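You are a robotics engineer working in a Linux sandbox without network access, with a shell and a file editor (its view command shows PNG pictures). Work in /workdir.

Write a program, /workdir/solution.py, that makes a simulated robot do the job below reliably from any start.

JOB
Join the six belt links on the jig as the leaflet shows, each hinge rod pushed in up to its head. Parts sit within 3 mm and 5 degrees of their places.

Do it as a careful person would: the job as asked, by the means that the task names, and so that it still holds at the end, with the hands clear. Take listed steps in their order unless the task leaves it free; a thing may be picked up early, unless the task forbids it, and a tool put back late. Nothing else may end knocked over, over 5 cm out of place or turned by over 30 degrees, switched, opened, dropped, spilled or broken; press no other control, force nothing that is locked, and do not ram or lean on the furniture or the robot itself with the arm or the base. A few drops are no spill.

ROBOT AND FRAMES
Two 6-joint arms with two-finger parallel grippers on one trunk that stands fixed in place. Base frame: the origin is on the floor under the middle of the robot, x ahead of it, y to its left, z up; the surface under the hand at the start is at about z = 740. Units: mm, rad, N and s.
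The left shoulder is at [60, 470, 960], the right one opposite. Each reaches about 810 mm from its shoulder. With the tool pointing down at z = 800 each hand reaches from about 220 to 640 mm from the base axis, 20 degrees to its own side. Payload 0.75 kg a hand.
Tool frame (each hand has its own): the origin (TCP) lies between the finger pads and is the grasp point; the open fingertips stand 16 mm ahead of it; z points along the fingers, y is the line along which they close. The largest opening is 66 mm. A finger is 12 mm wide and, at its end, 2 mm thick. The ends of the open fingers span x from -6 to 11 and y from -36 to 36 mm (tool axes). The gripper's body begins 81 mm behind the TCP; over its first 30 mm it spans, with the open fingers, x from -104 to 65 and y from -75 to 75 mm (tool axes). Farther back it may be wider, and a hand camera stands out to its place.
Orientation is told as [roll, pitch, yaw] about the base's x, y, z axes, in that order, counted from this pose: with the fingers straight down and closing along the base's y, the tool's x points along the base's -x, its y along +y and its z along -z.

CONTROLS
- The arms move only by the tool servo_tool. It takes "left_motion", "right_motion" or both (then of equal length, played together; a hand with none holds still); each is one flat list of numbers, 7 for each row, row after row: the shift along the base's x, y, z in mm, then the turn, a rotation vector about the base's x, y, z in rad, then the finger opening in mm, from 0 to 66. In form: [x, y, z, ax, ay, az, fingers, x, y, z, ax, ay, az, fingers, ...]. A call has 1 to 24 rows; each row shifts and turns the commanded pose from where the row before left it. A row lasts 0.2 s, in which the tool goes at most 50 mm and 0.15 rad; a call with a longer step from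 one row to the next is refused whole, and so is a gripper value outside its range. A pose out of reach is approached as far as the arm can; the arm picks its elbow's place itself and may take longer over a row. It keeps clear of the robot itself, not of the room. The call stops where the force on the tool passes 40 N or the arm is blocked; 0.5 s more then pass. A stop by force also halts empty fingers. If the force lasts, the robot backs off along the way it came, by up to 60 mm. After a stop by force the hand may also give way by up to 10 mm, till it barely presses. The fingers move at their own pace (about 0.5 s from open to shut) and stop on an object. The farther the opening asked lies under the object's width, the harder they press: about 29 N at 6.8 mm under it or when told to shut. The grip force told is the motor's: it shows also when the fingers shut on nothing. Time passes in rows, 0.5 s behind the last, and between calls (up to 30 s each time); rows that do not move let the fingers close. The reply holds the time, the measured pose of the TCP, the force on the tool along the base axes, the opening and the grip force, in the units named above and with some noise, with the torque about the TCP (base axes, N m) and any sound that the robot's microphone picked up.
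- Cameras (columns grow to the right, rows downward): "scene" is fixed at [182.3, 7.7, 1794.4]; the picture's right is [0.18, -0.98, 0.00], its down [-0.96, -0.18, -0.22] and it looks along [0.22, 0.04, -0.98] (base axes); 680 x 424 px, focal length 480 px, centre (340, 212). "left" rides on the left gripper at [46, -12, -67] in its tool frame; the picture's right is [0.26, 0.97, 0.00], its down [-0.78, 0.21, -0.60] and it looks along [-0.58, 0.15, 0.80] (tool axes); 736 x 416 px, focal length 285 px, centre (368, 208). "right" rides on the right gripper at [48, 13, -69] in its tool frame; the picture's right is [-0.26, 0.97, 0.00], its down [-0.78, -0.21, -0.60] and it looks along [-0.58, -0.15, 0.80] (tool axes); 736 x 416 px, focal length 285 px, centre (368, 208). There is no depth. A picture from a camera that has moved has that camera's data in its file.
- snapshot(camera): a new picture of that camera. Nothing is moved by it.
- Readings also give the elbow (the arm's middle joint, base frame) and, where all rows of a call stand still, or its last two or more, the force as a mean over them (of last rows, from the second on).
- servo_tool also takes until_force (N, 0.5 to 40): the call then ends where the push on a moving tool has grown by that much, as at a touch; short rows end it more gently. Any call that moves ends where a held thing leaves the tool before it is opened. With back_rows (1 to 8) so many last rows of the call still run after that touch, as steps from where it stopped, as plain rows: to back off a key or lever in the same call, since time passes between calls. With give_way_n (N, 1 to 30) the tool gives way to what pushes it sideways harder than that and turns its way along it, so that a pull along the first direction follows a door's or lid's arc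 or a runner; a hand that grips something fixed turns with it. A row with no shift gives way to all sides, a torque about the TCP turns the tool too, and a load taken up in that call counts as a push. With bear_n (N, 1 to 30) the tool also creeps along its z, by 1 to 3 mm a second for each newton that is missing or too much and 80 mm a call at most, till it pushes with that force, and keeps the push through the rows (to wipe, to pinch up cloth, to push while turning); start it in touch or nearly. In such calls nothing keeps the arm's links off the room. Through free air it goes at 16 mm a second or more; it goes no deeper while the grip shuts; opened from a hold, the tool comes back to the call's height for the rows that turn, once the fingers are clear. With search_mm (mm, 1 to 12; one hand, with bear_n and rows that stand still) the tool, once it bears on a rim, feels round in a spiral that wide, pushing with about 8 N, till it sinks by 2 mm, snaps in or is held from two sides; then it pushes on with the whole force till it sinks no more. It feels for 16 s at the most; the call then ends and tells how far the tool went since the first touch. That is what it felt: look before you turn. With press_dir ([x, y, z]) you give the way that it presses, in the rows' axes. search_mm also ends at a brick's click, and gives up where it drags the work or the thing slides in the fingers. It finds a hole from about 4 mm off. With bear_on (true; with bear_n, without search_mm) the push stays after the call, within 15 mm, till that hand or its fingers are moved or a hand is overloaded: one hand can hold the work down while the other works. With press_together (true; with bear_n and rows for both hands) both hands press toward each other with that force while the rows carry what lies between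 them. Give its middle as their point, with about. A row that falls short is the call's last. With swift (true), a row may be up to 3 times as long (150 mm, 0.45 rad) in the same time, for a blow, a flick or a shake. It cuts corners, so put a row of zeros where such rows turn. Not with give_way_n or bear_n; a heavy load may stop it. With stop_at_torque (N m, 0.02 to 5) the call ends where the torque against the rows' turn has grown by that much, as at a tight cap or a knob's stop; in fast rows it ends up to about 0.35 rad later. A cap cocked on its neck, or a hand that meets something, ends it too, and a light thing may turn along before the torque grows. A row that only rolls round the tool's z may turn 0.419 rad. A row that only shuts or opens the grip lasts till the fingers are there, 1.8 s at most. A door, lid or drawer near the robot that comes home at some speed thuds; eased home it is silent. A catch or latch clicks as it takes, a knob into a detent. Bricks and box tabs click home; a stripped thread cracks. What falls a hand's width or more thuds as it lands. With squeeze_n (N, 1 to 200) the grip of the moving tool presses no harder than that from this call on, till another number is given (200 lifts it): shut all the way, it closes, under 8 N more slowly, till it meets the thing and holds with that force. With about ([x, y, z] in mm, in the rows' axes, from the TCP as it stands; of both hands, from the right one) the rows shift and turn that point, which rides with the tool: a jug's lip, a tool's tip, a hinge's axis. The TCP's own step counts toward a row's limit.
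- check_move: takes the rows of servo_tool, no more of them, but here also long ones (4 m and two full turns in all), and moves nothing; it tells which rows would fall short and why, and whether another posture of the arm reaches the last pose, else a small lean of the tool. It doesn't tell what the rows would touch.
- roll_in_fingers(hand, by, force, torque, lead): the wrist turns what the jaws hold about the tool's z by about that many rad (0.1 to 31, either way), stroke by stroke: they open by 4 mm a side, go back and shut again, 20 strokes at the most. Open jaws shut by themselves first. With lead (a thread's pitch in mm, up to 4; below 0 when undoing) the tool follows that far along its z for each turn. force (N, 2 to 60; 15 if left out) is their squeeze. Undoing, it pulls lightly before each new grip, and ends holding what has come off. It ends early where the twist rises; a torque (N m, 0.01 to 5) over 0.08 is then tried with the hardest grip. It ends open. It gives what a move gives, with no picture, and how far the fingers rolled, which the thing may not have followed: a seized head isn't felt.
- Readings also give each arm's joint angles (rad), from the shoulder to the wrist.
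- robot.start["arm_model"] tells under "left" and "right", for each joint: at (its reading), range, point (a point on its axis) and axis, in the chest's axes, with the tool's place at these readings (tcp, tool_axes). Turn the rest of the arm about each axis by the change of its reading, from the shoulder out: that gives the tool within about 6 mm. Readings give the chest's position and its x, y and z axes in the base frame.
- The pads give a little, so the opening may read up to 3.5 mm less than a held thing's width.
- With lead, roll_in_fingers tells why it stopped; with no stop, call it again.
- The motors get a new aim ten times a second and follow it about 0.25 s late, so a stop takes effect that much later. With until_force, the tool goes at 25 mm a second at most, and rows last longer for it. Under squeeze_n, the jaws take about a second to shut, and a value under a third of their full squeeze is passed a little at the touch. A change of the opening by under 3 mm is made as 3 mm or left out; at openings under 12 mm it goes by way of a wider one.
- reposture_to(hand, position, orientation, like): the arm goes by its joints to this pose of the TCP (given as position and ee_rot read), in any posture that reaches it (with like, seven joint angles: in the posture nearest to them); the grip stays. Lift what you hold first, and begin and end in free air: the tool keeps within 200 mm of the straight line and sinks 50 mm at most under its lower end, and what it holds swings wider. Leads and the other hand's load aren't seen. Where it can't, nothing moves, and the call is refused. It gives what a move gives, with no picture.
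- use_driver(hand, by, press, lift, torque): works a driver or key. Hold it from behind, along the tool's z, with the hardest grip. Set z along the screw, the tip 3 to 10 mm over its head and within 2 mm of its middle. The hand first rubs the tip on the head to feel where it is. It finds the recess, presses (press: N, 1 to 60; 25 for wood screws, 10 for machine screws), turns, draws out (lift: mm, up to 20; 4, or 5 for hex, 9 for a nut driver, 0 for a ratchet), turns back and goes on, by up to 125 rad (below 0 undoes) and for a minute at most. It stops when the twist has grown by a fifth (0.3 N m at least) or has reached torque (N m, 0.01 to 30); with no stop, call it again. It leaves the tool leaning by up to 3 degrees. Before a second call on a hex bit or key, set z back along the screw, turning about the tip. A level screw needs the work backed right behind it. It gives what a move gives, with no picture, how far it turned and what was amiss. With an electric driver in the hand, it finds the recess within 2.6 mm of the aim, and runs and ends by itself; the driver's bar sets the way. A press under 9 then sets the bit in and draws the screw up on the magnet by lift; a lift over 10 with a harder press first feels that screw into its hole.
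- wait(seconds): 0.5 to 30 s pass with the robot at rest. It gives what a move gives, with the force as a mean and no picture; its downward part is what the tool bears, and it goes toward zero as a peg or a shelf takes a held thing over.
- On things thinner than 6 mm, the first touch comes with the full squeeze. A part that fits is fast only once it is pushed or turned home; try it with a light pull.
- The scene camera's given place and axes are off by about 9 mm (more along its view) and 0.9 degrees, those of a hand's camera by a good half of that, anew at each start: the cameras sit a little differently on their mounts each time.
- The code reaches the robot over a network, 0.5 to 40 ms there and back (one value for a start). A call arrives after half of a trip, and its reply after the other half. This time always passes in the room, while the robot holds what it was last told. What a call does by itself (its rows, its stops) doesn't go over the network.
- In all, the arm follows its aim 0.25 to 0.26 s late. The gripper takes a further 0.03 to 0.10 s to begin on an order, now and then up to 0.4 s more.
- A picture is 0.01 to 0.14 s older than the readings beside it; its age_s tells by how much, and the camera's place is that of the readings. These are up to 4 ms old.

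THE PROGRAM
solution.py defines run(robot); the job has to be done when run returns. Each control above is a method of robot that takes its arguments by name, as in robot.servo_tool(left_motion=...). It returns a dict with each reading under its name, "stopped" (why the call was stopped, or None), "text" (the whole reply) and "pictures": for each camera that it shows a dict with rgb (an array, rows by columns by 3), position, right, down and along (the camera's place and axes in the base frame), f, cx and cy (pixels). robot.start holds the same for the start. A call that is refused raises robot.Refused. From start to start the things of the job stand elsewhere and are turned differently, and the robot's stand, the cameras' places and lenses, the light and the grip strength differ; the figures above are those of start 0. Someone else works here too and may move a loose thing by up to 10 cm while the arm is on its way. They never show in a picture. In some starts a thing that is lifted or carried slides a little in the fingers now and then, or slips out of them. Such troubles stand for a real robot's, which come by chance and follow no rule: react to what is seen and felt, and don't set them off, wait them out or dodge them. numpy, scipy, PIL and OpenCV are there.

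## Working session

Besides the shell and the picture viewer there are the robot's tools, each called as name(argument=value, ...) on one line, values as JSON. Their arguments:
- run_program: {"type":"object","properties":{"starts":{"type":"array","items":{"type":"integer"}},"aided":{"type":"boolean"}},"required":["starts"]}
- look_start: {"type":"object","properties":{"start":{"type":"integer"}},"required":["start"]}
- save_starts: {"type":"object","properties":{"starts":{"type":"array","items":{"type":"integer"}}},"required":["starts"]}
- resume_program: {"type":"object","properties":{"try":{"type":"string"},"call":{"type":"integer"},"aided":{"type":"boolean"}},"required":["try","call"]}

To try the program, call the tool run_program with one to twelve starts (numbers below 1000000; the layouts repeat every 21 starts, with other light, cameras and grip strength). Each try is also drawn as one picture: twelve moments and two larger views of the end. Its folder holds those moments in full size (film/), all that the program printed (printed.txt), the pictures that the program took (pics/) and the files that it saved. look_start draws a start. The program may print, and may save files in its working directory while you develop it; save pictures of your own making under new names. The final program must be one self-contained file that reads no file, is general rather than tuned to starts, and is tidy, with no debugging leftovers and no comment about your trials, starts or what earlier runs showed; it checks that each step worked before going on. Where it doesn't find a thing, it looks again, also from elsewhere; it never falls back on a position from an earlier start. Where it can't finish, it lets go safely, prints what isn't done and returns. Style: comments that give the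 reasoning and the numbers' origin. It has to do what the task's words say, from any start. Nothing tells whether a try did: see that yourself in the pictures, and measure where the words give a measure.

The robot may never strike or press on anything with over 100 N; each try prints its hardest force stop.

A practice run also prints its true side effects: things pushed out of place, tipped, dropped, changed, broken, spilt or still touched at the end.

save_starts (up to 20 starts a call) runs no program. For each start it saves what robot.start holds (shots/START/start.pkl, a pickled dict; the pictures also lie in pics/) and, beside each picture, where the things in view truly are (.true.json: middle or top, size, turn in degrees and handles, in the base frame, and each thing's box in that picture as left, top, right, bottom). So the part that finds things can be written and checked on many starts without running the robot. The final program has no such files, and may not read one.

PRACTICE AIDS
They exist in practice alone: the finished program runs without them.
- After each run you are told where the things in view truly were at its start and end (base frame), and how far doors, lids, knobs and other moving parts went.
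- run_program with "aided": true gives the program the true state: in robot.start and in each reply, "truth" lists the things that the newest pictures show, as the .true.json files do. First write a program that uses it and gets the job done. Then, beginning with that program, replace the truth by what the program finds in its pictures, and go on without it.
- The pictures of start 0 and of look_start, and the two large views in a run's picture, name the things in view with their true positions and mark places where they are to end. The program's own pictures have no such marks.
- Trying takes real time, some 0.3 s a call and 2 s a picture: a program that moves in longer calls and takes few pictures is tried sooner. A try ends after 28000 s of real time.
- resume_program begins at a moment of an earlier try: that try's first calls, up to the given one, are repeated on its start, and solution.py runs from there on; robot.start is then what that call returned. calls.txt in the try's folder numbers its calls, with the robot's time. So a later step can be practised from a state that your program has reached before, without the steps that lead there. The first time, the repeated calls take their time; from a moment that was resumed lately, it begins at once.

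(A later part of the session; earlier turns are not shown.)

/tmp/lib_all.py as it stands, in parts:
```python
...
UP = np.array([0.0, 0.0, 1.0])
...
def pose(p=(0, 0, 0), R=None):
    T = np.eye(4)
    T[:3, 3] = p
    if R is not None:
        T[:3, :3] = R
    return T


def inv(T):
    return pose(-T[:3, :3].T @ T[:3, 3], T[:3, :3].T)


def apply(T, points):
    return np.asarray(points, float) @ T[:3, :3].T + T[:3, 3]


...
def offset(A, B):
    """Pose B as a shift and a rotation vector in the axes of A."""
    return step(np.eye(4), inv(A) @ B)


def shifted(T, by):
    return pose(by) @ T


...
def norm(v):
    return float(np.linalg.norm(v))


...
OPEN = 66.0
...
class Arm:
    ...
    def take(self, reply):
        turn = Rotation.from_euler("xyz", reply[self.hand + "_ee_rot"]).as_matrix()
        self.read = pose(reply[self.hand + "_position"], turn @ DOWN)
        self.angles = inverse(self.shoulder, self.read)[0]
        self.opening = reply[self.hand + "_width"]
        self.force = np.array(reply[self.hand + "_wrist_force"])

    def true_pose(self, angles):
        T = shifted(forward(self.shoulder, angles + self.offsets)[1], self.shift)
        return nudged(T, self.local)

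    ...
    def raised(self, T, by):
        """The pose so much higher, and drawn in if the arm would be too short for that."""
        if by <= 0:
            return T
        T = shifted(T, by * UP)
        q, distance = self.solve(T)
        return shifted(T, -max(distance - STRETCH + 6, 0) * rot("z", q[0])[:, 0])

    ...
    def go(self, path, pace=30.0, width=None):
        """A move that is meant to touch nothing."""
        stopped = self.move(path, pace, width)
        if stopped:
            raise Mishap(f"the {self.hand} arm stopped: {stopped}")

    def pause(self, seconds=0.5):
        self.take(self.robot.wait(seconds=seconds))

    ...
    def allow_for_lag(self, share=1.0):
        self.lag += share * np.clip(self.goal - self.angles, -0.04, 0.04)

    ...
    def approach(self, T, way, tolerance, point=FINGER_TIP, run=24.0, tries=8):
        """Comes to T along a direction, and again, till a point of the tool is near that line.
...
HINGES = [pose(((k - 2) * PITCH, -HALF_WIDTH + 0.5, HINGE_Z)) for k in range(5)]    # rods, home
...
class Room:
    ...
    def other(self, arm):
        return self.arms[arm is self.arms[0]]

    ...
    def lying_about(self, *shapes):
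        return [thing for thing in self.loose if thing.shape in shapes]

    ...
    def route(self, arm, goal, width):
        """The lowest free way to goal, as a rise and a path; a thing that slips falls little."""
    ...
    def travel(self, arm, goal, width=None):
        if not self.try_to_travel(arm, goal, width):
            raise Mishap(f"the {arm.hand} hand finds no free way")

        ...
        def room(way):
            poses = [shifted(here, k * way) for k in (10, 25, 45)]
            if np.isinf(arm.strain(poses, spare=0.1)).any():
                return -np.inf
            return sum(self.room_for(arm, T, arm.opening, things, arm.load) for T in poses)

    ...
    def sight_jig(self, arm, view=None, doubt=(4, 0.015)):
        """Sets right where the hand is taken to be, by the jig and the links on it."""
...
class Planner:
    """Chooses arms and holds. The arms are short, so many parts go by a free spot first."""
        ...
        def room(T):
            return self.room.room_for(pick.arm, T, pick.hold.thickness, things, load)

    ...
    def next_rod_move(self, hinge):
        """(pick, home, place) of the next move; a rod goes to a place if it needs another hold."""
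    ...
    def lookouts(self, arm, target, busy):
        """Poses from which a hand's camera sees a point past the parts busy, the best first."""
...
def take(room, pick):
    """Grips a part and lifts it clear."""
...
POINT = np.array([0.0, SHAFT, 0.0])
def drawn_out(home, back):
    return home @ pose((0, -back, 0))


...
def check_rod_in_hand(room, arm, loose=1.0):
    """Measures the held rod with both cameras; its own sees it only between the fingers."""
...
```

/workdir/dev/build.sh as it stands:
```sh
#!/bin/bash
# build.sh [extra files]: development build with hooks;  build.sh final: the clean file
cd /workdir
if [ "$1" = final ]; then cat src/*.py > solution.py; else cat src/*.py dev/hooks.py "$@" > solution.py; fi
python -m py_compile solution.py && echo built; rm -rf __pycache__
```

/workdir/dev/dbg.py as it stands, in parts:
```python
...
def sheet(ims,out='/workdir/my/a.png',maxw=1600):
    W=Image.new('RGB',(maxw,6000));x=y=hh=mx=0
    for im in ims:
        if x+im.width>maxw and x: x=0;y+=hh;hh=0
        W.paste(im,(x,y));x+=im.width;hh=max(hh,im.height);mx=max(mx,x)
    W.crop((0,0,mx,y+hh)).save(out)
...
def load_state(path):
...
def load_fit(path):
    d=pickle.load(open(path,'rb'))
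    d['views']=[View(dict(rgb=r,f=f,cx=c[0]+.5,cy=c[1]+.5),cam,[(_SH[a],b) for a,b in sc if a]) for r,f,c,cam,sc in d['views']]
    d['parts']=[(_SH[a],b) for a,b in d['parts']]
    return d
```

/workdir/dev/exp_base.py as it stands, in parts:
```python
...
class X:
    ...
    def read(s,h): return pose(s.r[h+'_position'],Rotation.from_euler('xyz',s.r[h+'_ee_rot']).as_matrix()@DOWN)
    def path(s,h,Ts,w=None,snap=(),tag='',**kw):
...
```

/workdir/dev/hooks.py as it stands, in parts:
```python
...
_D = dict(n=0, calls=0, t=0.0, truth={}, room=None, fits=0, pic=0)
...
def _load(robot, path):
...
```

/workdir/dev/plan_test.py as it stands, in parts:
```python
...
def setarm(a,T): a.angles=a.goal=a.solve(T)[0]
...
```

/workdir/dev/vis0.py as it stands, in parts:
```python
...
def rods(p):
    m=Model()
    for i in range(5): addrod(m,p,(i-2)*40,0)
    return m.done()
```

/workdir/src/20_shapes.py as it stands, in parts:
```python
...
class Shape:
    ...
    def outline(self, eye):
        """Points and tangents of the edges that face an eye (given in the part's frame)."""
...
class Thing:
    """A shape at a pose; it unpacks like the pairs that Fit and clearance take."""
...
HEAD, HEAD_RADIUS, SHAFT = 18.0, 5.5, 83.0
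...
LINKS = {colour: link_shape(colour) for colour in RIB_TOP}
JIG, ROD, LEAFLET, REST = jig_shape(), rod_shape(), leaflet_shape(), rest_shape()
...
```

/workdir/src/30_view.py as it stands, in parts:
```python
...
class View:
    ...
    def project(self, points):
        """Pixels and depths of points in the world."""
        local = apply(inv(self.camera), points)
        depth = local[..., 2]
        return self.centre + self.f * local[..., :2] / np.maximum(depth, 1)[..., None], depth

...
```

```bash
        arm.grip(pick.width)
        arm.go([shifted(pick.tool, -24 * pick.way)], pace=8)
''','''    if arm.tip_height(pick.tool) > 3:       # lower down, it may be the table that holds it off
        arm.creep(pick.tool, tolerance=2)
    arm.grip(0)
    if not arm.holds(pick.hold.thickness, 8 if pick.thing.askew else pick.hold.play):
        arm.grip(pick.width)
        arm.go([shifted(pick.tool, -24 * pick.way)], pace=8)
        room.lost.append(pick.thing)
''')
sub(p,'''    # The soft joints make 2 mm too deep a light push; a deep hold lets a rod fall the rest.
    tool = shifted(tool, UP * max(TABLE - apply(tool, finger_skin(arm.opening))[:, 2].min(), 0))
    arm.go([shifted(tool, -2 * UP)], pace=4)
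''','''    # The soft joints make 2 mm too deep a light push, but the fingers stay off the table.
    arm.go([shifted(tool, -min(arm.tip_height(tool) - 0.5, 2) * UP)], pace=4)
''')
sub(p,'''    room.links.append(link)
    view = room.view(arm)
''','''    room.loose.append(link)
    room.lost.append(link)      # till it is seen to lie right
    view = room.view(arm)
''')
sub(p,'''    room.links.remove(link)
''','''    room.forget(link)
    room.lost.remove(link)
''')

# ---- rods
p='src/85_rods.py'
sub(p,'''def post_watcher(room, planner, watcher, home, busy=()):
    """Brings a hand to where its camera sees the mouth of a hinge, clear of the parts busy."""
    for T in planner.lookouts(watcher, apply(home, (0, -25, 0)), list(busy))[:3]:
        room.travel(watcher, T, OPEN)
        if room.sight_jig(watcher):
            return
''','''def post_watcher(room, planner, arm, home, way):
    """Brings the other hand's camera to the mouth of a hinge, clear of this hand's way."""
    watcher = room.other(arm)
    busy = [(GRIPPER, T) for T in way] + fingers(way[0], OPENING) + room.hand_parts(arm)
    for T in planner.lookouts(watcher, apply(home, (0, -25, 0)), busy)[:4]:
        if room.try_to_travel(watcher, T, OPEN) and room.sight_jig(watcher):
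            return
''')
sub(p,'''    for view in views:
        view.screens += [room.jig] + room.belt
''','')
sub(p,'''    busy = [(GRIPPER, T) for T in (tool(SHAFT + 30), tool(60), tool(0), arm.tool,
                                   shifted(tool(SHAFT + 30), 40 * UP))]
    post_watcher(room, planner, room.other(arm), home, busy + fingers(tool(SHAFT + 30), OPENING))
    # On the hinge's axis the fingers hide most of the belt from their camera; not so higher up.
    room.travel(arm, arm.raised(tool(SHAFT + 30), 40))
    room.sight_jig(arm)
    room.travel(arm, tool(SHAFT + 30))
    arm.allow_for_lag()
''','''    # On the hinge's axis the fingers hide most of the belt from their camera; not so higher up.
    room.travel(arm, arm.raised(tool(SHAFT + 30), 40))
    room.sight_jig(arm)
    room.travel(arm, tool(SHAFT + 30))
    arm.allow_for_lag()
    post_watcher(room, planner, arm, home, [tool(back) for back in (SHAFT + 30, 60, 0)])
''')
sub(p,'''    view.screens += [room.jig] + room.belt
    best = (0, None)
''','''    best = (0, None)
''')
sub(p,'''        head = view.project(apply(fit.move @ T, [(0, y, 0) for y in (-15, -9, -3)]))[0]
        u, v = np.clip(head, 0, view.size - 1).astype(int).T
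        # A part of the shaft fits anywhere, so the more of the rod is explained, the better.
        if view.paint("orange")[v, u].mean() > 0.4 and fit.count * (fit.score - 0.5) > best[0]:
''','''        head = apply(fit.move @ T, [(0, y, 0) for y in (-15, -9, -3)])
        # A part of the shaft fits anywhere, so the more of the rod is explained, the better.
        if view.share_of("orange", head) > 0.4 and fit.count * (fit.score - 0.5) > best[0]:
''')
sub(p,'''        del room.hinged[hinge]
''','''        room.lost.append(room.hinged.pop(hinge))
''')
sub(p,'''    runs = planner.runs(hinge, ROD_PUSHES, (back + 35, 0), 0)
''','''    runs = planner.runs(hinge, ROD_PUSHES, (back + 35, 0), 0, [rod])
''')
sub(p,'''    tools = [drawn_out(home, b) @ hold.T for b in (back + 35, back, 0)]
    post_watcher(room, planner, room.other(arm), home,
                 [(GRIPPER, T) for T in tools + [shifted(tools[0], 40 * UP)]])
    check_hinge(room, room.other(arm), hinge)
    if hinge in room.closed:
        return
    back = max(-offset(home, rod.T)[1], 0)
    room.travel(arm, arm.raised(drawn_out(home, back + 35) @ hold.T, 40), 0)
    if not room.sight_jig(arm):
        raise Mishap("the belt doesn't show from before it")
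    room.travel(arm, drawn_out(home, back + 35) @ hold.T)
    arm.allow_for_lag()
''','''    way = [drawn_out(home, b) @ hold.T for b in (back + 35, back, 0)]
    room.travel(arm, arm.raised(way[0], 40), 0)
    if not room.sight_jig(arm):
        raise Mishap("the belt doesn't show from before it")
    post_watcher(room, planner, arm, home, way)
    check_hinge(room, room.other(arm), hinge)
    if hinge in room.closed:
        return
    back = max(-offset(home, rod.T)[1], 0)
    room.travel(arm, drawn_out(home, back + 35) @ hold.T)
    arm.allow_for_lag()
''')

open('src/90_search.py','w').write('''# ---------------------------------------------------------------- looking for missing parts

def look_for(room, planner, shapes, point, guesses=(), sides=1):
    """Looks at a point from a hand, from up to so many sides; tells whether a part lies there."""
    for arm, T in planner.overlooks(point)[:sides]:
        room.park(room.other(arm))
        if not room.try_to_travel(arm, T, OPEN):
            continue
        view = room.view(arm, *room.lying_about(*shapes))
        room.sight_jig(arm, view)
        placed = room.belt + list(room.hinged.values())
        known = covered(view, [room.jig] + room.leaflet + placed)
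        found = [thing for shape in shapes for thing in find_strays(view, shape, guesses, known)
                 if not any(thing.is_at(other, 12) for other in placed)]
        for thing in found:
            # A single picture gives a part's height to some 5 mm, and its tilt to 0.07 rad.
            level = room.resting(view, thing)
            if norm(offset(level.T, thing.T) / np.repeat((8, 0.12), 3)) < 1:
                thing.T = level.T
            else:
                thing.askew = True
            for other in room.loose:
                if other.is_at(thing):
                    room.forget(other)
            room.loose.append(thing)
            room.spotted.append(thing)
        if any(norm((thing.middle - point)[:2]) < 70 for thing in found):
            return True
    return False


def search(room, planner):
    """Looks closely where parts were lost, and then all over the table while one is missing."""
    while room.lost:
        thing = room.lost.pop()
        point = np.r_[thing.middle[:2], TABLE + 25]
        # It has fallen about straight down, onto the table, the jig or the belt.
        guesses = [flat(*thing.T[:2, 3], z, heading(thing.T))
                   for z in (TABLE + 5, JIG_Z + 5, JIG_Z + 25)]
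        if not look_for(room, planner, [thing.shape], point, guesses, sides=3):
            room.ghosts.append(thing)
            for other in room.loose:
                if other.is_at(thing):
                    room.forget(other)
    # From where the hand looks, its camera shows some 200 mm square of the table well.
    grid = (slice(None, None, int(180 / CELL)),) * 2
    points = [np.r_[p, TABLE + 25] for p in PLAN[grid][room.table[grid] > 0]]
    for point in sorted(points, key=lambda p: norm(p - room.jig.T[:3, 3])):
        missing = [shape for shape in PARTS if room.lacks(shape)]
        if missing:
            look_for(room, planner, missing, point)
    room.park(*room.arms)


''')

open('src/95_run.py','w').write('''# ---------------------------------------------------------------- the job

PATIENCE = 10       # moves in a row that may pass without a link seated or a rod home


def free_the_hands(room, planner):
    """After a mishap: draws the fingers back, and sets down what a hand still holds."""
    for arm in room.arms:
        arm.pause()
        if arm.load and arm.opening < 2:
            room.lost.append(Thing(arm.load.shape, arm.tool @ arm.load.T))
            arm.load = None
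        room.withdraw(arm)
        arm.correct(None)
    for arm in room.arms:
        if arm.load:
            room.park(room.other(arm))
            places = planner.places_for(arm)
            if not places:
                raise Mishap("there is no room to set the part down")
            set_on_table(room, arm, places[room.mishaps % len(places)])
    # Whatever went wrong may have moved what the hands had found.
    room.lost += [thing for thing in room.spotted if thing not in room.lost]
    room.spotted = []


def get_ready(room):
    """Ties the cameras to the hands and the hands to the table, as far as that isn't done."""
    for arm in room.arms:
        if arm.mount is None:
            room.calibrate(arm)
    room.survey()
    for arm in room.arms:
        if not arm.sightings:
            room.get_bearings(arm)
            room.survey()


def work(room, planner):
    """One move at a time, each planned on a new look at the table."""
    idle, upset, hopeless = 0, False, []
    while idle < PATIENCE and len(room.closed) < len(HINGES):
        done = len(room.belt) + len(room.closed)
        try:
            if upset:
                free_the_hands(room, planner)
                upset, hopeless = False, []
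            get_ready(room)
            if room.lost or any(room.lacks(shape) for shape in PARTS if shape not in hopeless):
                search(room, planner)
                hopeless = [shape for shape in PARTS if room.lacks(shape)]
            (move_a_link if len(room.belt) < len(BELT) else move_a_rod)(room, planner)
        except (Mishap, room.robot.Refused) as mishap:
            print("Trying again:", mishap)
            room.mishaps, upset = room.mishaps + 1, True
        idle = 0 if len(room.belt) + len(room.closed) > done else idle + 1


def finish(room, planner):
    """Leaves both hands empty and clear of everything."""
    try:
        if len(room.closed) < len(HINGES):
            free_the_hands(room, planner)
    except (Mishap, room.robot.Refused) as mishap:
        print("Setting the part down where it is:", mishap)
    for arm in room.arms:
        try:
            if arm.load:
                lowest = apply(arm.tool @ arm.load.T, arm.load.shape.skin)[:, 2].min()
                # 12 N is over the friction that shows in the force reading.
                arm.move([shifted(arm.tool, (TABLE - lowest) * UP)], pace=4, until_force=12)
                let_go(arm)
            room.park(arm)
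        except (Mishap, room.robot.Refused) as mishap:
            print(f"The {arm.hand} hand isn't clear:", mishap)


def run(robot):
    room = Room(robot)
    planner = Planner(room)
    work(room, planner)
    finish(room, planner)
    for slot in range(len(room.belt), len(BELT)):
        print(f"Not done: link {slot + 1} from the left ({BELT[slot]}) isn't on the jig.")
    for hinge in sorted(set(range(len(HINGES))) - room.closed):
        print(f"Not done: the rod of hinge {hinge + 1} from the left isn't home.")
    if len(room.closed) == len(HINGES):
        print("Done: the six links are joined, and each rod was seen to be in up to its head.")
''')
sub('src/95_run.py','arm.correct(None)','arm.local = np.zeros(6)     # it may stem from the very picture that misled')
E
cat > /tmp/b.py <<'E'
import re
s=open('dev/hooks.py').read()
s=s.replace("return ('T', next(k for k, v in _SH.items() if v is o.shape), o.T)","return ('T', next(k for k, v in _SH.items() if v is o.shape), o.T, o.askew, id(o))")
s=s.replace("def _load(robot, path):\n    def u(o):\n        if isinstance(o, tuple) and isinstance(o[0], str) and o[0] == 'T': return Thing(_SH[o[1]], o[2])",
"def _load(robot, path):\n    memo = {}\n    def u(o):\n        if isinstance(o, tuple) and isinstance(o[0], str) and o[0] == 'T': return Thing(_SH[o[1]], o[2]) if len(o) == 3 else memo.setdefault(o[4], Thing(_SH[o[1]], o[2], o[3]))")
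s=s.replace("room.robot = robot\n    return room","room.robot = robot\n    if 'links' in vars(room): room.loose = vars(room).pop('links') + vars(room).pop('rods'); room.spotted = []; room.ghosts = []; room.lost = []\n    return room")
s=s.replace("for l in s.links], 'rods', len(s.rods))","for l in s.lying_about(*LINKS.values())], 'rods', len(s.lying_about(ROD)), 'spotted', len(s.spotted))")
s=s.replace("if who == 'settle': return","if who in ('settle', 'find_strays'): return")
s=s.replace("_run0 = run\n","""_fs0 = find_strays
def find_strays(view, shape, guesses, known):
    r = _fs0(view, shape, guesses, known); _D['fits'] += 1
    text = f"fit{_D['fits']} strays {shape.colour} " + ' '.join(f"{t.T[:3,3]} tilt {np.degrees(np.arccos(np.clip(t.T[2,2],-1,1))):.0f} hd {np.degrees(heading(t.T)):.0f}" for t in r)
    _log('   ', text); _overlay(view, [tuple(t) for t in r] or [(shape, pose())], f"f{_D['fits']:03d}a.jpg", text)
    def name(sh): return next((k for k, v in _SH.items() if v is sh), None)
    _pk.dump(dict(who='strays', views=[(view.rgb.astype('u1'), view.f, view.centre, view.camera, [(name(a), b) for a, b in view.screens])], parts=[(name(shape), T) for T in guesses], shape=name(shape), known=known), open(f"f{_D['fits']:03d}.pkl", 'wb'))
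    return r
_run0 = run
""")
s=s.replace('''_log(f"TAKE {p.thing.shape.colour} ''','''_log(f"TAKE {p.thing.shape.colour}{' ASKEW' * p.thing.askew} ''')
open('dev/hooks.py','w').write(s)
s=open('dev/dbg.py').read()
s=s.replace("def load_state(path):\n    def u(o):\n        if isinstance(o, tuple) and isinstance(o[0], str) and o[0] == 'T': return Thing(_SH[o[1]], o[2])",
"def load_state(path):\n    memo = {}\n    def u(o):\n        if isinstance(o, tuple) and isinstance(o[0], str) and o[0] == 'T': return Thing(_SH[o[1]], o[2]) if len(o) == 3 else memo.setdefault(o[4], Thing(_SH[o[1]], o[2], o[3]))")
s=s.replace("room.robot = None\n    return room","room.robot = None\n    if 'links' in vars(room): room.loose = vars(room).pop('links') + vars(room).pop('rods'); room.spotted = []; room.ghosts = []; room.lost = []\n    return room")
open('dev/dbg.py','w').write(s)
s=open('dev/plan_test.py').read()
s=s.replace("room.links=[Thing(LINKS[c],T) for c in s['links'] for T in s['links'][c]]; room.rods=[Thing(ROD,T) for T in s['rods']]","room.loose=[Thing(LINKS[c],T) for c in s['links'] for T in s['links'][c]]+[Thing(ROD,T) for T in s['rods']]")
s=s.replace("for l in room.links: l.T","for l in room.lying_about(*LINKS.values()): l.T").replace("room.links.remove","room.loose.remove").replace("room.links.append","room.loose.append")
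open('dev/plan_test.py','w').write(s)
E
python /tmp/b.py; dev/build.sh; grep -n "room\.links\|room\.rods\|self\.links\|self\.rods" solution.py; cat dev/rodplan_test.py; (python dev/plan_test.py 0 1 2 3 4 5 6 7 8 9 > /tmp/p1.txt 2>&1 &  python dev/plan_test.py 10 11 12 13 14 15 16 17 18 19 > /tmp/p2.txt 2>&1; wait); cat /tmp/p1.txt /tmp/p2.txt | grep -c . ; grep -E "STUCK|NOWAY|Error|Trace" /tmp/p[12].txt | cut -c1-300
```

```text
built
import sys; sys.path.insert(0,'dev')
from plan_test import *
for i in map(int,sys.argv[1:]) if sys.argv[1:] else range(20):
    room=mk(i); P=Planner(room); t0=time.time(); out=f'{i}:'
    room.jig.T[2,3]=JIG_Z; room.links=[]; room.belt=[Thing(LINKS[c],room.jig.T@S_) for c,S_ in zip(BELT,SLOTS)]
    for a in room.arms: a.mount=pose((47,-12*a.side,-68))
    for n in range(12):
        if len(room.hinged)==5: break
        k=len(room.hinged); p,home,place=P.next_rod_move(k)
        if p is None: out+=' STUCK'; break
        a=p.arm; room.forget(p.thing); out+=f' | {a.hand[0].upper()}{p.cost:.1f} l{np.degrees(np.arccos(-p.tool[2,2])):.0f}'
        if place is None:
            poses=[home@pose((0,-b,0))@p.hold.T for b in (SHAFT+30,60,0)]
            busy=[(GRIPPER,T) for T in poses]+fingers(poses[0],OPENING); tg=apply(home,(0,-25,0))
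            L=P.lookouts(room.other(a),tg,busy); pu=P.runs(k,ROD_PUSHES,(50,-5),0)
            out+=f' r{np.degrees(np.arccos(home[2,2])):.0f}'+(f' d{norm((L[0]@room.other(a).mount)[:3,3]-tg):.0f}' if L else ' NOLOOK')+(f' p{pu[0][1].hand[0]}{pu[0][0]:.1f}' if pu else ' NOPUSH')
            room.hinged[k]=Thing(ROD,home)
        else: p.thing.T=place; room.rods.append(p.thing); out+=f' >{(place[:2,3]-room.jig.T[:2,3]).round().astype(int).tolist()}'
    print(out,f'{time.time()-t0:.0f}s',flush=True)
20
```

```bash
cd /workdir; python - <<'E'
s=open('dev/rodplan_test.py').read()
s=s.replace("room.links=[]; ","room.loose=room.lying_about(ROD); ").replace("room.rods.append","room.loose.append").replace("(50,-5),0)","(50,-5),0,[])")
s=s.replace("L=P.lookouts(room.other(a),tg,busy);","L=P.lookouts(room.other(a),tg,busy); q0=a.angles; a.load=Thing(ROD,inv(p.hold.T)); setarm(a,shifted(p.tool,25*UP)); w1=room.route(a,a.raised(poses[0],40),11); setarm(a,poses[0]); w2=[room.route(room.other(a),T,OPEN) is not None for T in L[:4]]; a.load=None; a.angles=a.goal=q0; out+=('' if w1 else ' NOWAY1')+('' if all(w2) else f' NOWAY2{w2}');")
open('dev/rodplan_test.py','w').write(s)
E
(python dev/rodplan_test.py 0 1 2 3 4 5 6 7 8 9 > /tmp/p1.txt 2>&1 &  python dev/rodplan_test.py 10 11 12 13 14 15 16 17 18 19 > /tmp/p2.txt 2>&1; wait); cat /tmp/p1.txt /tmp/p2.txt | cut -c1-330
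```

```text
0: | R0.3 l41 r40 d190 pl0.0 | R0.2 l35 r29 d220 pl0.0 | R0.5 l28 r14 d220 pl0.0 | R0.3 l28 r0 d260 pl0.0 | R1.0 l28 r0 d260 pr0.0 10s
1: | R0.3 l28 r14 d220 pl0.0 | R0.6 l28 r0 d260 pl0.0 | R0.9 l28 r0 d260 pr0.0 | R1.4 l28 r0 d260 pr0.0 | R1.8 l28 r0 d260 pr0.0 10s
2: | R0.1 l20 r14 d220 pl0.0 | R0.4 l20 r0 d260 pl0.0 | R0.7 l20 r0 d260 pl0.0 | R0.7 l20 r0 d260 pl0.0 | R1.4 l20 r0 d260 pr0.0 11s
3: | R0.8 l41 r14 d220 pl0.0 | R1.6 l10 r14 d220 pl0.0 | R1.9 l10 r0 d260 pr0.0 | R2.6 l10 r0 d260 pr0.0 | R3.2 l10 r0 d260 pr0.0 6s
4: | R0.8 l10 r40 d190 pl0.0 | R0.8 l10 r29 d220 pl0.0 | R1.0 l20 r0 d260 pl0.0 | R1.0 l10 r0 d260 pl0.0 | R1.1 l10 r0 d260 pl0.0 7s
5: | R0.7 l20 >[-150, -64] | L0.2 l18 r0 d260 pl0.0 | R1.2 l41 r40 d220 pl0.0 | R1.6 l20 r29 d220 pl0.0 | R2.0 l10 r29 d220 pl0.4 | R2.6 l10 r14 d220 pr0.1 8s
6: | L0.3 l41 r0 d260 pl0.1 | R0.2 l35 r40 d190 pl0.0 | R0.6 l35 r29 d220 pl0.0 | R1.0 l35 r14 d220 pl0.0 | R1.6 l35 r0 d260 pl0.0 9s
7: | R0.3 l41 r0 d260 pl0.0 | R0.5 l41 r0 d260 pr0.0 | R1.4 l35 r0 d260 pr0.0 | R2.1 l10 r0 d260 pr0.0 | R2.2 l10 r0 d260 pr0.0 6s
8: | R1.2 l41 r29 d220 pl0.0 | R1.8 l10 r14 d220 pl0.0 | R1.9 l10 r14 d220 pl0.0 | R2.0 l10 r0 d260 pr0.0 | R2.1 l10 r0 d260 pr0.0 6s
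9: | L1.1 l20 r0 d260 pl0.4 | L1.2 l28 r0 d260 pl0.1 | R0.6 l28 r40 d220 pl0.0 | R0.2 l20 r29 d220 pl0.0 | R0.5 l20 r14 d220 pl0.0 10s
10: | R1.1 l20 >[-155, -53] | L0.1 l18 r0 d260 pl0.0 | R0.7 l41 r40 d220 pl0.0 | R0.9 l20 r29 d220 pl0.0 | R1.1 l41 r0 d260 pl0.3 | R1.2 l28 r0 d260 pr0.0 12s
11: | L3.3 l20 r0 d260 pl0.0 | R0.8 l20 r14 d220 pl0.0 | R0.7 l20 r14 d220 pl0.0 | R0.7 l20 r0 d260 pl0.0 | R0.9 l20 r0 d260 pl0.0 10s
12: | R0.3 l41 r40 d190 pl0.0 | R0.2 l28 r29 d220 pl0.0 | R0.7 l28 r14 d220 pl0.0 | R1.5 l28 r0 d260 pl0.0 | R2.2 l28 r0 d260 pr0.0 11s
13: | R0.2 l35 r14 d220 pl0.0 | R0.2 l35 r0 d260 pl0.0 | R0.5 l28 r0 d260 pr0.0 | R1.0 l28 r0 d260 pr0.0 | R1.6 l28 r0 d260 pr0.0 10s
14: | R0.2 l35 r40 d190 pl0.0 | R0.4 l28 r29 d220 pl0.0 | R0.8 l28 r14 d220 pl0.0 | R1.4 l35 r0 d260 pl0.0 | R1.5 l20 r0 d260 pr0.0 10s
15: | R0.7 l41 r29 d220 pl0.0 | R0.7 l41 r14 d220 pl0.0 | R1.4 l20 r14 d220 pl0.0 | R1.5 l20 r0 d260 pr0.0 | R1.8 l10 r0 d260 pr0.0 8s
16: | R0.2 l35 r14 d220 pl0.0 | R0.6 l35 r0 d260 pl0.0 | R0.9 l28 r0 d260 pr0.0 | R0.9 l28 r0 d260 pr0.0 | R1.1 l20 r0 d260 pr0.0 9s
/workdir/dev/rodplan_test.py:16: RuntimeWarning: invalid value encountered in arccos
  out+=f' r{np.degrees(np.arccos(home[2,2])):.0f}'+(f' d{norm((L[0]@room.other(a).mount)[:3,3]-tg):.0f}' if L else ' NOLOOK')+(f' p{pu[0][1].hand[0]}{pu[0][0]:.1f}' if pu else ' NOPUSH')
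17: | R0.5 l20 >[-122, -165] | L0.1 l18 rnan d260 pl0.1 | R0.8 l41 r40 d220 pl0.0 | R0.9 l28 r29 d220 pl0.0 | R0.9 l41 rnan d260 pl0.0 | R0.9 l20 rnan d260 pl0.0 12s
18: | R0.0 l28 r29 d190 pl0.0 | R0.8 l28 r14 d220 pl0.0 | R0.8 l20 r14 d220 pl0.0 | R1.4 l20 r0 d260 pr0.0 | R1.7 l20 r0 d260 pr0.0 9s
19: | R0.9 l41 r29 d220 pl0.0 | R1.0 l41 r14 d220 pl0.0 | R1.4 l41 r0 d260 pl0.0 | R1.8 l20 r0 d260 pr0.0 | R5.7 l0 >[-30, -228] | R0.3 l18 r0 d260 pr0.0 9s
```

```bash
cd /workdir; cat > dev/exp_entry.py <<'E'

def dev_run(robot):
    room = _load(robot, '/workdir/runs/017_start14/state_598.pkl'); planner = Planner(room); _D['room'] = room
    pick, home, place = planner.next_rod_move(4)
    take(room, pick); arm = pick.arm
    def tool(back): return drawn_out(home, back) @ inv(arm.load.T)
    room.travel(arm, arm.raised(tool(SHAFT + 30), 40)); room.sight_jig(arm); room.travel(arm, tool(SHAFT + 30)); arm.allow_for_lag()
    post_watcher(room, planner, arm, home, [tool(back) for back in (SHAFT + 30, 60, 0)])
    check_rod_in_hand(room, arm, loose=2)
    def pt(tag): print(tag, offset(home, arm.tool @ arm.load.T @ pose(POINT))[:3], 'q-goal', (arm.angles - arm.goal) * 1000, 'F', arm.force)
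    for pace, dist in ((3, 6), (1, 6), (3, 15), (1, 15), (3, 3)):
        arm.approach(tool(SHAFT + 22), home[:3, 1], 0.7, apply(arm.load.T, POINT)); pt('lined')
        arm.pause(2.0); pt(' paused')
        arm.go([tool(SHAFT + 22 - dist)], pace=pace); pt(f' moved {dist} pace {pace}')
        arm.pause(0.5); pt(' paused')
    # the true entry, in steps
    for rep in range(2):
        for tol in (1.5, .7):
            arm.approach(tool(SHAFT + 6), home[:3, 1], tol, apply(arm.load.T, POINT)); check_rod_in_hand(room, arm); pt('lined')
        for b in (4, 2, 0, -2, -4, -6, -9):
            arm.go([tool(SHAFT + b)], pace=2); pt(f' step {b}')
        check_rod_in_hand(room, arm); pt(' seen')
        arm.go([shifted(arm.true_pose(arm.goal), -30 * home[:3, 1])], pace=6)
E
dev/build.sh dev/exp_entry.py
```

```text
built
```

resume_program(try="017_start14", call=598)

```text
start 14: the program ran to its end; ended at 1437 s after 97 calls; force stops 0; side effects: bt rod4 is still touched; picture: runs/018_start14/film.png
truly, at the start (base frame, mm): blue belt link middle [299.0, 583.0, 754.0], turned 125.0 degrees; white flight link middle [311.0, 368.0, 765.0], turned 93.0 degrees; blue belt link middle [419.0, 507.0, 754.0], turned 69.0 degrees; yellow marker link middle [531.0, 305.0, 754.0], turned 160.0 degrees; white flight link middle [373.0, 132.0, 765.0], turned 2.0 degrees; blue belt link middle [677.0, 542.0, 754.0], turned -142.0 degrees; hinge rod middle [492.0, -147.0, 769.0], turned -101.0 degrees; hinge rod middle [484.0, -187.0, 769.0], turned -101.0 degrees; hinge rod middle [476.0, -226.0, 769.0], turned -101.0 degrees; hinge rod middle [469.0, -265.0, 769.0], turned -101.0 degrees; hinge rod middle [461.0, -305.0, 769.0], turned -101.0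 degrees; notched rod rest middle [486.0, -228.0, 755.0], turned -101.0 degrees; leaflet middle [740.0, 117.0, 873.0], turned -92.0 degrees
truly, at the end (base frame, mm): blue belt link middle [480.0, -65.0, 799.0], turned -90.0 degrees; white flight link middle [480.0, -15.0, 810.0], turned -89.0 degrees; blue belt link middle [480.0, 185.0, 799.0], turned -90.0 degrees; yellow marker link middle [480.0, 35.0, 799.0], turned -89.0 degrees; white flight link middle [480.0, 135.0, 810.0], turned -90.0 degrees; blue belt link middle [480.0, 85.0, 799.0], turned -89.0 degrees; hinge rod middle [471.0, 10.0, 791.0], turned -89.0 degrees; hinge rod middle [471.0, 161.0, 791.0], turned -90.0 degrees; hinge rod middle [471.0, 110.0, 791.0], turned -90.0 degrees; hinge rod middle [472.0, 60.0, 791.0], turned -89.0 degrees; hinge rod middle [367.0, -38.0, 794.0], turned -89.0 degrees; notched rod rest middle [484.0, -231.0, 755.0], turned -100.0 degrees; leaflet middle [740.0, 117.0, 873.0], turned -92.0 degrees
al [-0.6  3.3 -3.2  1.7  1.  -2.2] F [-2.7 -6.   3. ]
 paused [-0.5 -6.5 -0.9] q-goal [-1.1  3.  -3.   0.8 -1.1 -2. ] F [-1.9 -5.1  2.8]
lined [  0.5 -22.2  -0.4] q-goal [-0.3 -0.5  1.   1.3 -1.7  5.6] F [-2.2 -5.9  2.7]
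 paused [  0.  -22.1  -0.5] q-goal [-0.1  1.3 -2.2  2.5 -0.5  5.6] F [-1.7 -5.1  1.7]
 moved 15 pace 1 [-0.6 -5.8 -0.4] q-goal [-2.6  2.9 -6.1  3.9 -0.7 -2.6] F [-2.  -5.7  1.8]
 paused [-1.  -5.6 -0.3] q-goal [-3.   3.1 -6.9  3.9 -1.5 -3.1] F [-1.4 -6.5  2.5]
lined [ -0.3 -20.4   0.1] q-goal [-4.9 -1.2 -1.9  4.1 -5.1 -5.9] F [-1.6 -6.   2.6]
 paused [ -1.1 -20.3   0.3] q-goal [-5.  -1.2 -3.   3.8 -6.4 -6.4] F [-1.9 -4.3  2. ]
 moved 3 pace 3 [ -0.  -18.1   0.1] q-goal [-3.6 -2.4  0.5  3.7 -5.  -3.9] F [-2.  -6.1  2.8]
 paused [ -0.1 -18.    0.2] q-goal [-3.4 -1.3 -2.2  5.6 -2.8 -4.5] F [-2.7 -5.4  2.2]
lined [ 0.3 -0.4  0.3] q-goal [-6.1 -1.8 -1.7  4.8 -5.5 -7.6] F [-1.8 -4.6  2. ]
lined [-0.4 -5.1 -0.2] q-goal [-2.2  0.8 -3.   2.  -0.9 -8.9] F [-2.1 -5.   1.9]
 step 4 [-2.6 -2.6  1.5] q-goal [-2.7  0.2 -9.1  5.9 -2.6 -6.9] F [-0.2  1.5  2.2]
 step 2 [-2.2  0.   0.7] q-goal [ -5.3  -1.   -4.1   2.8  -8.3 -11.4] F [-1.  -1.7  1.2]
 step 0 [-1.9  0.6  0.5] q-goal [-2.5 -2.  -1.1  2.5 -7.1 -9.4] F [-3.2 -4.6  2. ]
 step -2 [-2.   0.7 -0. ] q-goal [ 1.6 -2.2  1.5  1.8 -6.  -4.3] F [-4.4 -7.   2.2]
 step -4 [-2.2  0.7 -0.1] q-goal [ 5.9 -3.1  3.9  1.9 -4.1 -0.3] F [-4.7 -7.8  2.3]
 step -6 [-2.9  1.  -0.5] q-goal [ 9.9 -2.   3.5  2.6 -2.   2.7] F [-7.1 -7.   3.2]
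 step -9 [-4.5  0.9 -1.3] q-goal [16.4 -2.   5.5  2.9 -2.3  6.5] F [-6.4 -7.4  2.6]
 seen [-4.2  0.7 -0.9] q-goal [16.2 -1.6  4.2  4.7 -2.6  5.3] F [-7.7 -7.2  1.9]
lined [ 0.5 -5.  -0.7] q-goal [-3.7 -0.4 -2.2  5.  -3.3 -4. ] F [-1.2 -4.6  1.5]
lined [ 0.4 -6.2 -0.3] q-goal [-0.6 -4.5  7.6 -3.6 -7.7  6.9] F [-2.  -5.3  1.9]
 step 4 [ 0.  -4.4 -0.4] q-goal [-0.4 -2.6  6.2 -3.9 -7.   5. ] F [-1.8 -5.9  2.1]
 step 2 [-0.7 -2.5  0.5] q-goal [-0.4 -5.2  7.4 -3.8 -8.6  1. ] F [-2.4 -6.2  2.8]
 step 0 [ 0.1 -0.5 -0. ] q-goal [-0.3 -3.8  6.9 -3.3 -6.6  4.3] F [-2.3 -6.   2.7]
 step -2 [-0.9  1.  -0.5] q-goal [  0.6  -3.3   8.1  -6.  -10.4   4.8] F [-3.5 -8.   3. ]
 step -4 [-1.4  1.  -0.7] q-goal [ 5.1 -3.4  9.2 -5.4 -8.2  8.5] F [-4.6 -7.5  2.4]
 step -6 [-2.8  0.8 -1.1] q-goal [ 9.3 -4.3 10.3 -3.  -9.2  7.9] F [-5.3 -6.4  1.8]
 step -9 [-4.3  0.9 -1.8] q-goal [15.5 -3.1 10.2 -1.6 -8.2 12.2] F [-6.  -6.7  1.9]
 seen [-5.9  0.6 -0.4] q-goal [15.7 -2.6  9.  -0.9 -7.5 13.1] F [-6.9 -5.8  2. ]
```

```bash
cd /workdir; head -22 runs/018_start14/printed.txt | cut -c1-150; grep fit runs/018_start14/log.txt | tail -12 | cut -c1-150; ls runs/018_start14/f*.jpg | tail -8
```

```text
lined [  0.6 -20.9  -0.1] q-goal [-0.8  3.8 -4.2 -2.8  3.7  8.1] F [-1.5 -5.3  2.9]
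 paused [ -0.9 -20.4  -0.1] q-goal [-2.4  4.  -6.7  0.3  1.9 -8.1] F [-1.4 -4.7  1.8]
 moved 6 pace 3 [  0.2 -15.3   0.9] q-goal [-0.1  0.1 -1.2 -2.6  3.2  0.4] F [-3.1 -5.1  2. ]
 paused [  0.  -15.2   1. ] q-goal [-0.2  0.5 -2.2 -2.   3.6 -0.5] F [-2.2 -4.2  2.5]
lined [ -0.3 -21.4  -0.5] q-goal [-1.9  2.2 -6.3  7.8  1.2 -5.1] F [-2.6 -5.5  2.6]
 paused [ -0.9 -21.2  -0.5] q-goal [-2.3  2.6 -7.1  7.  -0.6 -5.1] F [-1.  -5.8  3.2]
 moved 6 pace 1 [  0.2 -15.9  -0.6] q-goal [-1.5 -0.1 -1.   4.9 -2.1 -1.1] F [-1.4 -5.5  1.4]
 paused [  0.3 -15.6  -0.8] q-goal [-2.1  0.8 -2.   5.1 -1.7 -0.9] F [-2.3 -5.2  3. ]
lined [  0.6 -21.3  -0.3] q-goal [-2.   0.1  0.3  0.4 -0.8 -0.6] F [-1.6 -6.2  2.5]
 paused [ -0.2 -20.9  -0.2] q-goal [-2.7  0.8 -1.7  0.1 -2.4 -1.6] F [-2.  -5.   1.8]
 moved 15 pace 3 [-0.1 -6.7 -1. ] q-goal [-0.6  3.3 -3.2  1.7  1.  -2.2] F [-2.7 -6.   3. ]
 paused [-0.5 -6.5 -0.9] q-goal [-1.1  3.  -3.   0.8 -1.1 -2. ] F [-1.9 -5.1  2.8]
lined [  0.5 -22.2  -0.4] q-goal [-0.3 -0.5  1.   1.3 -1.7  5.6] F [-2.2 -5.9  2.7]
 paused [  0.  -22.1  -0.5] q-goal [-0.1  1.3 -2.2  2.5 -0.5  5.6] F [-1.7 -5.1  1.7]
 moved 15 pace 1 [-0.6 -5.8 -0.4] q-goal [-2.6  2.9 -6.1  3.9 -0.7 -2.6] F [-2.  -5.7  1.8]
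 paused [-1.  -5.6 -0.3] q-goal [-3.   3.1 -6.9  3.9 -1.5 -3.1] F [-1.4 -6.5  2.5]
lined [ -0.3 -20.4   0.1] q-goal [-4.9 -1.2 -1.9  4.1 -5.1 -5.9] F [-1.6 -6.   2.6]
 paused [ -1.1 -20.3   0.3] q-goal [-5.  -1.2 -3.   3.8 -6.4 -6.4] F [-1.9 -4.3  2. ]
 moved 3 pace 3 [ -0.  -18.1   0.1] q-goal [-3.6 -2.4  0.5  3.7 -5.  -3.9] F [-2.  -6.1  2.8]
 paused [ -0.1 -18.    0.2] q-goal [-3.4 -1.3 -2.2  5.6 -2.8 -4.5] F [-2.7 -5.4  2.2]
lined [ 0.3 -0.4  0.3] q-goal [-6.1 -1.8 -1.7  4.8 -5.5 -7.6] F [-1.8 -4.6  2. ]
lined [-0.4 -5.1 -0.2] q-goal [-2.2  0.8 -3.   2.  -0.9 -8.9] F [-2.1 -5.   1.9]
[71|1412]     fit15 sight_jig sc 0.66 n 665 mv [-0.   0.   0.2][ 0.  0. -0.] sd [0.2 0.3 0.3][0.1 0.1 0.1]
[73|1413]     fit16 sight_jig sc 0.74 n 1188 mv [-0.1  0.3 -0. ][ 0.1  0.  -0. ] sd [0.2 0.3 0.2][0.1 0.1 0.1]
[73|1413]     fit17 check_rod_in_hand sc 0.90 n 141 mv [-0.1 -0.1  0. ][ 0.1 -0.  -0.3] sd [0.2 0.3 0.2][0.3 0.  0.4]
[77|1418]     fit18 sight_jig sc 0.66 n 654 mv [-0.1 -0.  -0. ][0. 0. 0.] sd [0.3 0.3 0.3][0.1 0.1 0.1]
[79|1419]     fit19 sight_jig sc 0.74 n 1178 mv [-0.   0.  -0.2][ 0.1 -0.1 -0. ] sd [0.2 0.3 0.2][0.1 0.1 0.1]
[79|1419]     fit20 check_rod_in_hand sc 0.89 n 149 mv [ 0.5 -0.1 -0.9][ 0.3  0.  -0.1] sd [0.2 0.2 0.2][0.3 0.  0.3]
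[83|1426]     fit21 sight_jig sc 0.65 n 664 mv [ 0.   0.1 -0.1][ 0. -0. -0.] sd [0.3 0.3 0.3][0.1 0.1 0.1]
[85|1427]     fit22 sight_jig sc 0.74 n 1181 mv [-0.1  0.   0. ][ 0. -0.  0.] sd [0.2 0.3 0.2][0.1 0.1 0.1]
[85|1427]     fit23 check_rod_in_hand sc 0.88 n 149 mv [ 0.   0.2 -0.1][-0.1 -0.  -0. ] sd [0.2 0.2 0.2][0.3 0.  0.3]
[94|1434]     fit24 sight_jig sc 0.67 n 671 mv [-0.  -0.3 -0.2][ 0.1 -0.   0. ] sd [0.2 0.3 0.3][0.1 0.1 0.1]
[96|1436]     fit25 sight_jig sc 0.74 n 1185 mv [0.  0.  0.1][-0.1  0.  -0. ] sd [0.2 0.3 0.2][0.1 0.1 0.1]
[96|1436]     fit26 check_rod_in_hand sc 0.91 n 138 mv [-0.2 -0.4  0.6][ 0.5 -0.   0.6] sd [0.2 0.3 0.2][0.4 0.  0.4]
runs/018_start14/f021a.jpg
runs/018_start14/f022a.jpg
runs/018_start14/f023a.jpg
runs/018_start14/f023b.jpg
runs/018_start14/f024a.jpg
runs/018_start14/f025a.jpg
runs/018_start14/f026a.jpg
runs/018_start14/f026b.jpg
```

```bash
cd /workdir; cat > /tmp/a.py <<'E'
import sys; sys.path.insert(0,'dev')
from dbg import *
room=load_state('runs/017_start14/state_598.pkl')
ims=[]
for n in (23,26):
    d=load_fit(f'runs/018_start14/f0{n}.pkl'); rod=d['move']@d['parts'][0][1]
    home=room.jig.T@HINGES[4]
    for v in d['views']:
        c=v.project(home[:3,3])[0]; r=45 if v is d['views'][0] else 60; s=380/(2*r)
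        a=(c-r).astype(int); 
        im=Image.fromarray(v.rgb.astype('u1')).crop((*a,*(a+2*r))).resize((380,380),Image.BICUBIC); ims.append(im.rotate(180))
        im=im.copy(); dr=ImageDraw.Draw(im)
        v.screens=[p for p in v.screens if p[0] not in (JIG,*LINKS.values())]
        P,T=v.outline([tuple(t) for t in room.belt]+[(ROD,rod)])
        for p in (v.project(P)[0]+.5-a)*s: dr.rectangle([p[0]-1,p[1]-1,p[0],p[1]],fill='lime')
        ims.append(im.rotate(180))
sheet(ims,maxw=1530)
E
python /tmp/a.py
```

```text
(no output)
```

View /workdir/my/a.png

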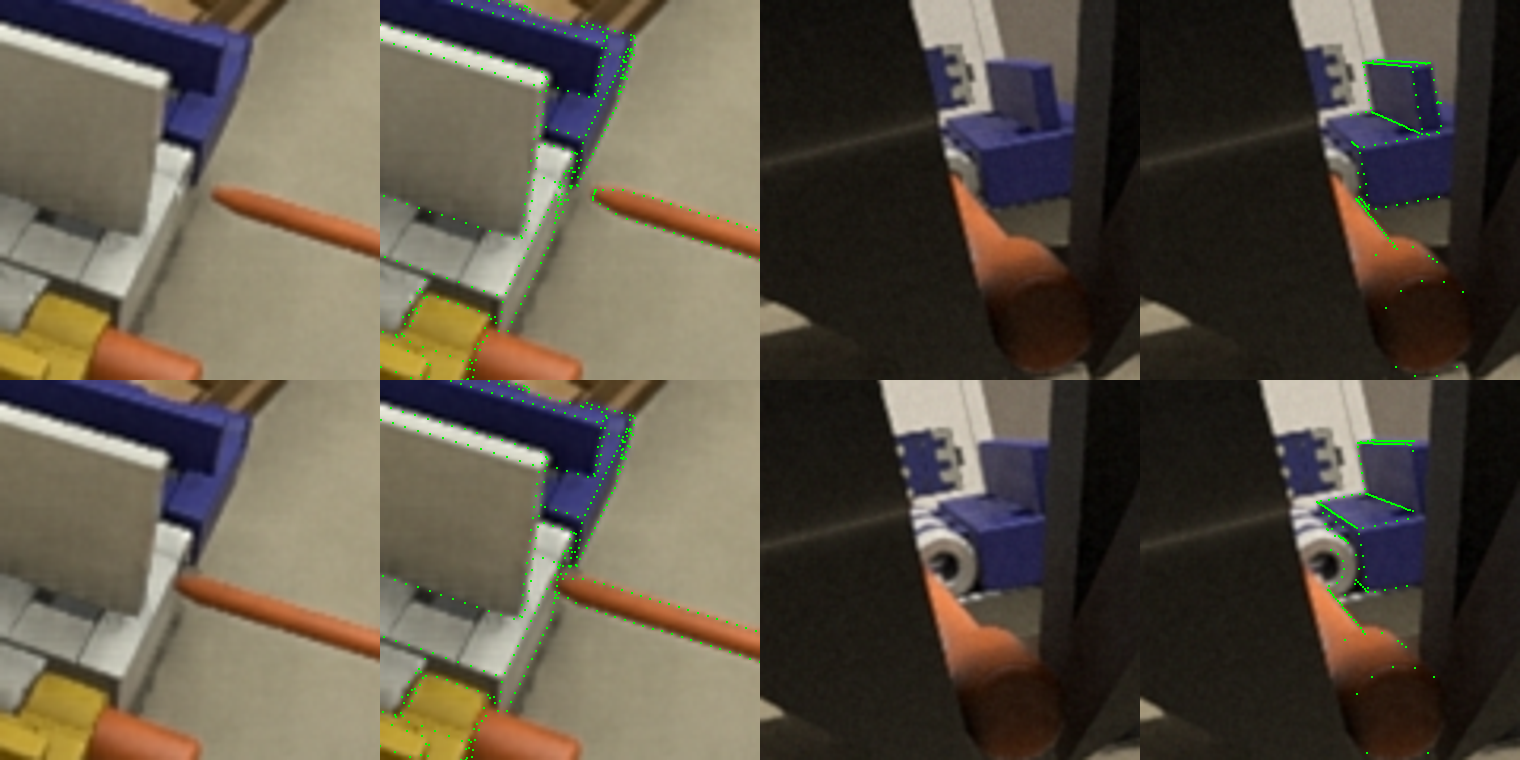

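```bash
cd /workdir; cat > /tmp/a.py <<'E'
import sys,re,os; sys.path.insert(0,'dev')
from dbg import *
np.set_printoptions(precision=1)
rows=[]
for run in sorted(glob.glob('runs/017_start*')):
    st=sorted(glob.glob(run+'/state_*.pkl'),key=lambda p:int(p.split('_')[-1][:-4]))
    room=load_state(st[-1])
    for n in re.findall(r'fit(\d+) check_rod_in_hand',open(run+'/log.txt').read()):
        d=load_fit(f'{run}/f{int(n):03d}.pkl'); rod=d['move']@d['parts'][0][1]
        k=int(np.argmin([abs(offset(room.jig.T@H,rod@pose(POINT))[0]) for H in HINGES])); home=room.jig.T@HINGES[k]
        o=offset(home,rod@pose(POINT))
        if o[1]<-1.5: continue
        e=[apply(inv(home),v.camera[:3,3]) for v in d['views']]
        ang=[np.degrees(np.arctan2(x[0],x[2])) for x in e]
        u=e[0][[0,2]]/norm(e[0][[0,2]])
        lean=np.degrees(np.arcsin(abs((inv(home)@d['views'][1].camera)[1,2])))-37
        rows.append((abs(ang[0]-ang[1]),f"{run[14:]:>3} h{k} planes {ang[0]:.0f} {ang[1]:.0f} lean~{lean:.0f} y {o[1]:.1f} along {o[[0,2]]@u:.1f} across {o[0]*u[1]-o[2]*u[0]:.1f}"))
for a,r in sorted(rows): print(f'{a:.0f}',r)
E
python /tmp/a.py
```

```text
18  14 h4 planes -50 -32 lean~38 y 0.6 along 4.6 across -4.7
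19  14 h4 planes -50 -31 lean~38 y 0.9 along 2.7 across -5.1
19  14 h4 planes -50 -31 lean~38 y 0.8 along 3.4 across -4.8
30  12 h4 planes -49 -19 lean~24 y 2.3 along 1.4 across -0.9
33  12 h4 planes -49 -17 lean~25 y 8.2 along 0.8 across -0.5
35  13 h4 planes -49 -14 lean~24 y 9.2 along 1.1 across -0.6
35  13 h2 planes -49 -14 lean~24 y 6.5 along 0.8 across -0.3
35  13 h3 planes -50 -14 lean~25 y 10.0 along 1.3 across -0.3
40   8 h4 planes -50 -10 lean~10 y 9.2 along 0.1 across -0.3
40  13 h0 planes -59 -18 lean~37 y 9.2 along 0.2 across -0.2
41  14 h3 planes -59 -18 lean~24 y 7.4 along -0.4 across -0.4
42  13 h1 planes -59 -17 lean~30 y 9.0 along 1.4 across -0.2
46  12 h3 planes -60 -14 lean~25 y 7.9 along -0.8 across 0.9
46  15 h3 planes -60 -14 lean~20 y -0.3 along 0.8 across -4.5
46  12 h2 planes -47 -1 lean~24 y 7.5 along -0.2 across -1.1
48  14 h4 planes -59 -11 lean~8 y 9.0 along -0.3 across 0.2
49  15 h3 planes -60 -12 lean~20 y 8.8 along 0.6 across -0.3
49  37 h1 planes -60 -11 lean~26 y 8.2 along 1.2 across -0.1
49  14 h2 planes -47 1 lean~17 y 7.7 along -0.4 across 0.8
49  18 h3 planes -58 -9 lean~16 y 8.2 along -0.6 across 0.2
50  18 h4 planes -60 -10 lean~17 y 8.3 along 0.1 across -0.9
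50   8 h3 planes -59 -10 lean~7 y 9.7 along 0.1 across 0.1
50  37 h3 planes -60 -10 lean~18 y 8.3 along 0.4 across -0.4
50  37 h2 planes -60 -10 lean~16 y 5.9 along 0.0 across -0.7
50  15 h4 planes -60 -10 lean~8 y 7.9 along 1.4 across -0.1
51   8 h2 planes -60 -9 lean~7 y 9.3 along 1.1 across 0.3
51  15 h2 planes -48 4 lean~17 y 9.1 along -0.1 across 0.0
51  37 h4 planes -60 -8 lean~8 y 8.9 along 0.3 across 0.4
52  11 h1 planes -49 3 lean~17 y 10.1 along 0.6 across -0.3
52  11 h3 planes -63 -11 lean~18 y 8.3 along 0.1 across -0.6
53  11 h2 planes -48 5 lean~17 y 7.7 along -0.4 across 0.3
54  11 h4 planes -63 -9 lean~9 y 9.0 along -0.2 across 0.7
54  26 h0 planes 62 8 lean~9 y 9.3 along 0.2 across -0.2
55  15 h0 planes -50 5 lean~38 y 7.1 along 0.4 across -0.5
56   8 h0 planes -48 8 lean~37 y 9.2 along 0.9 across -0.1
59  15 h1 planes -62 -3 lean~37 y 8.3 along -0.8 across 0.2
60  14 h1 planes -48 13 lean~25 y 9.8 along 0.1 across 0.4
62  18 h2 planes -58 4 lean~15 y 7.4 along 0.2 across -0.1
63  18 h1 planes -59 3 lean~24 y 8.7 along 0.2 across 0.0
65   8 h1 planes -61 4 lean~12 y 8.9 along 0.6 across -0.5
66  37 h0 planes -61 5 lean~24 y 9.5 along -0.6 across -0.6
72  12 h0 planes -60 12 lean~40 y 9.5 along 1.2 across 0.5
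75  18 h0 planes -58 17 lean~25 y 9.6 along -0.8 across 0.3
75  12 h1 planes -60 15 lean~24 y 10.2 along -0.1 across -0.5
78  11 h0 planes -58 20 lean~8 y 9.0 along -0.4 across 0.1
79  14 h0 planes -59 21 lean~32 y 10.3 along 0.7 across -0.3
```

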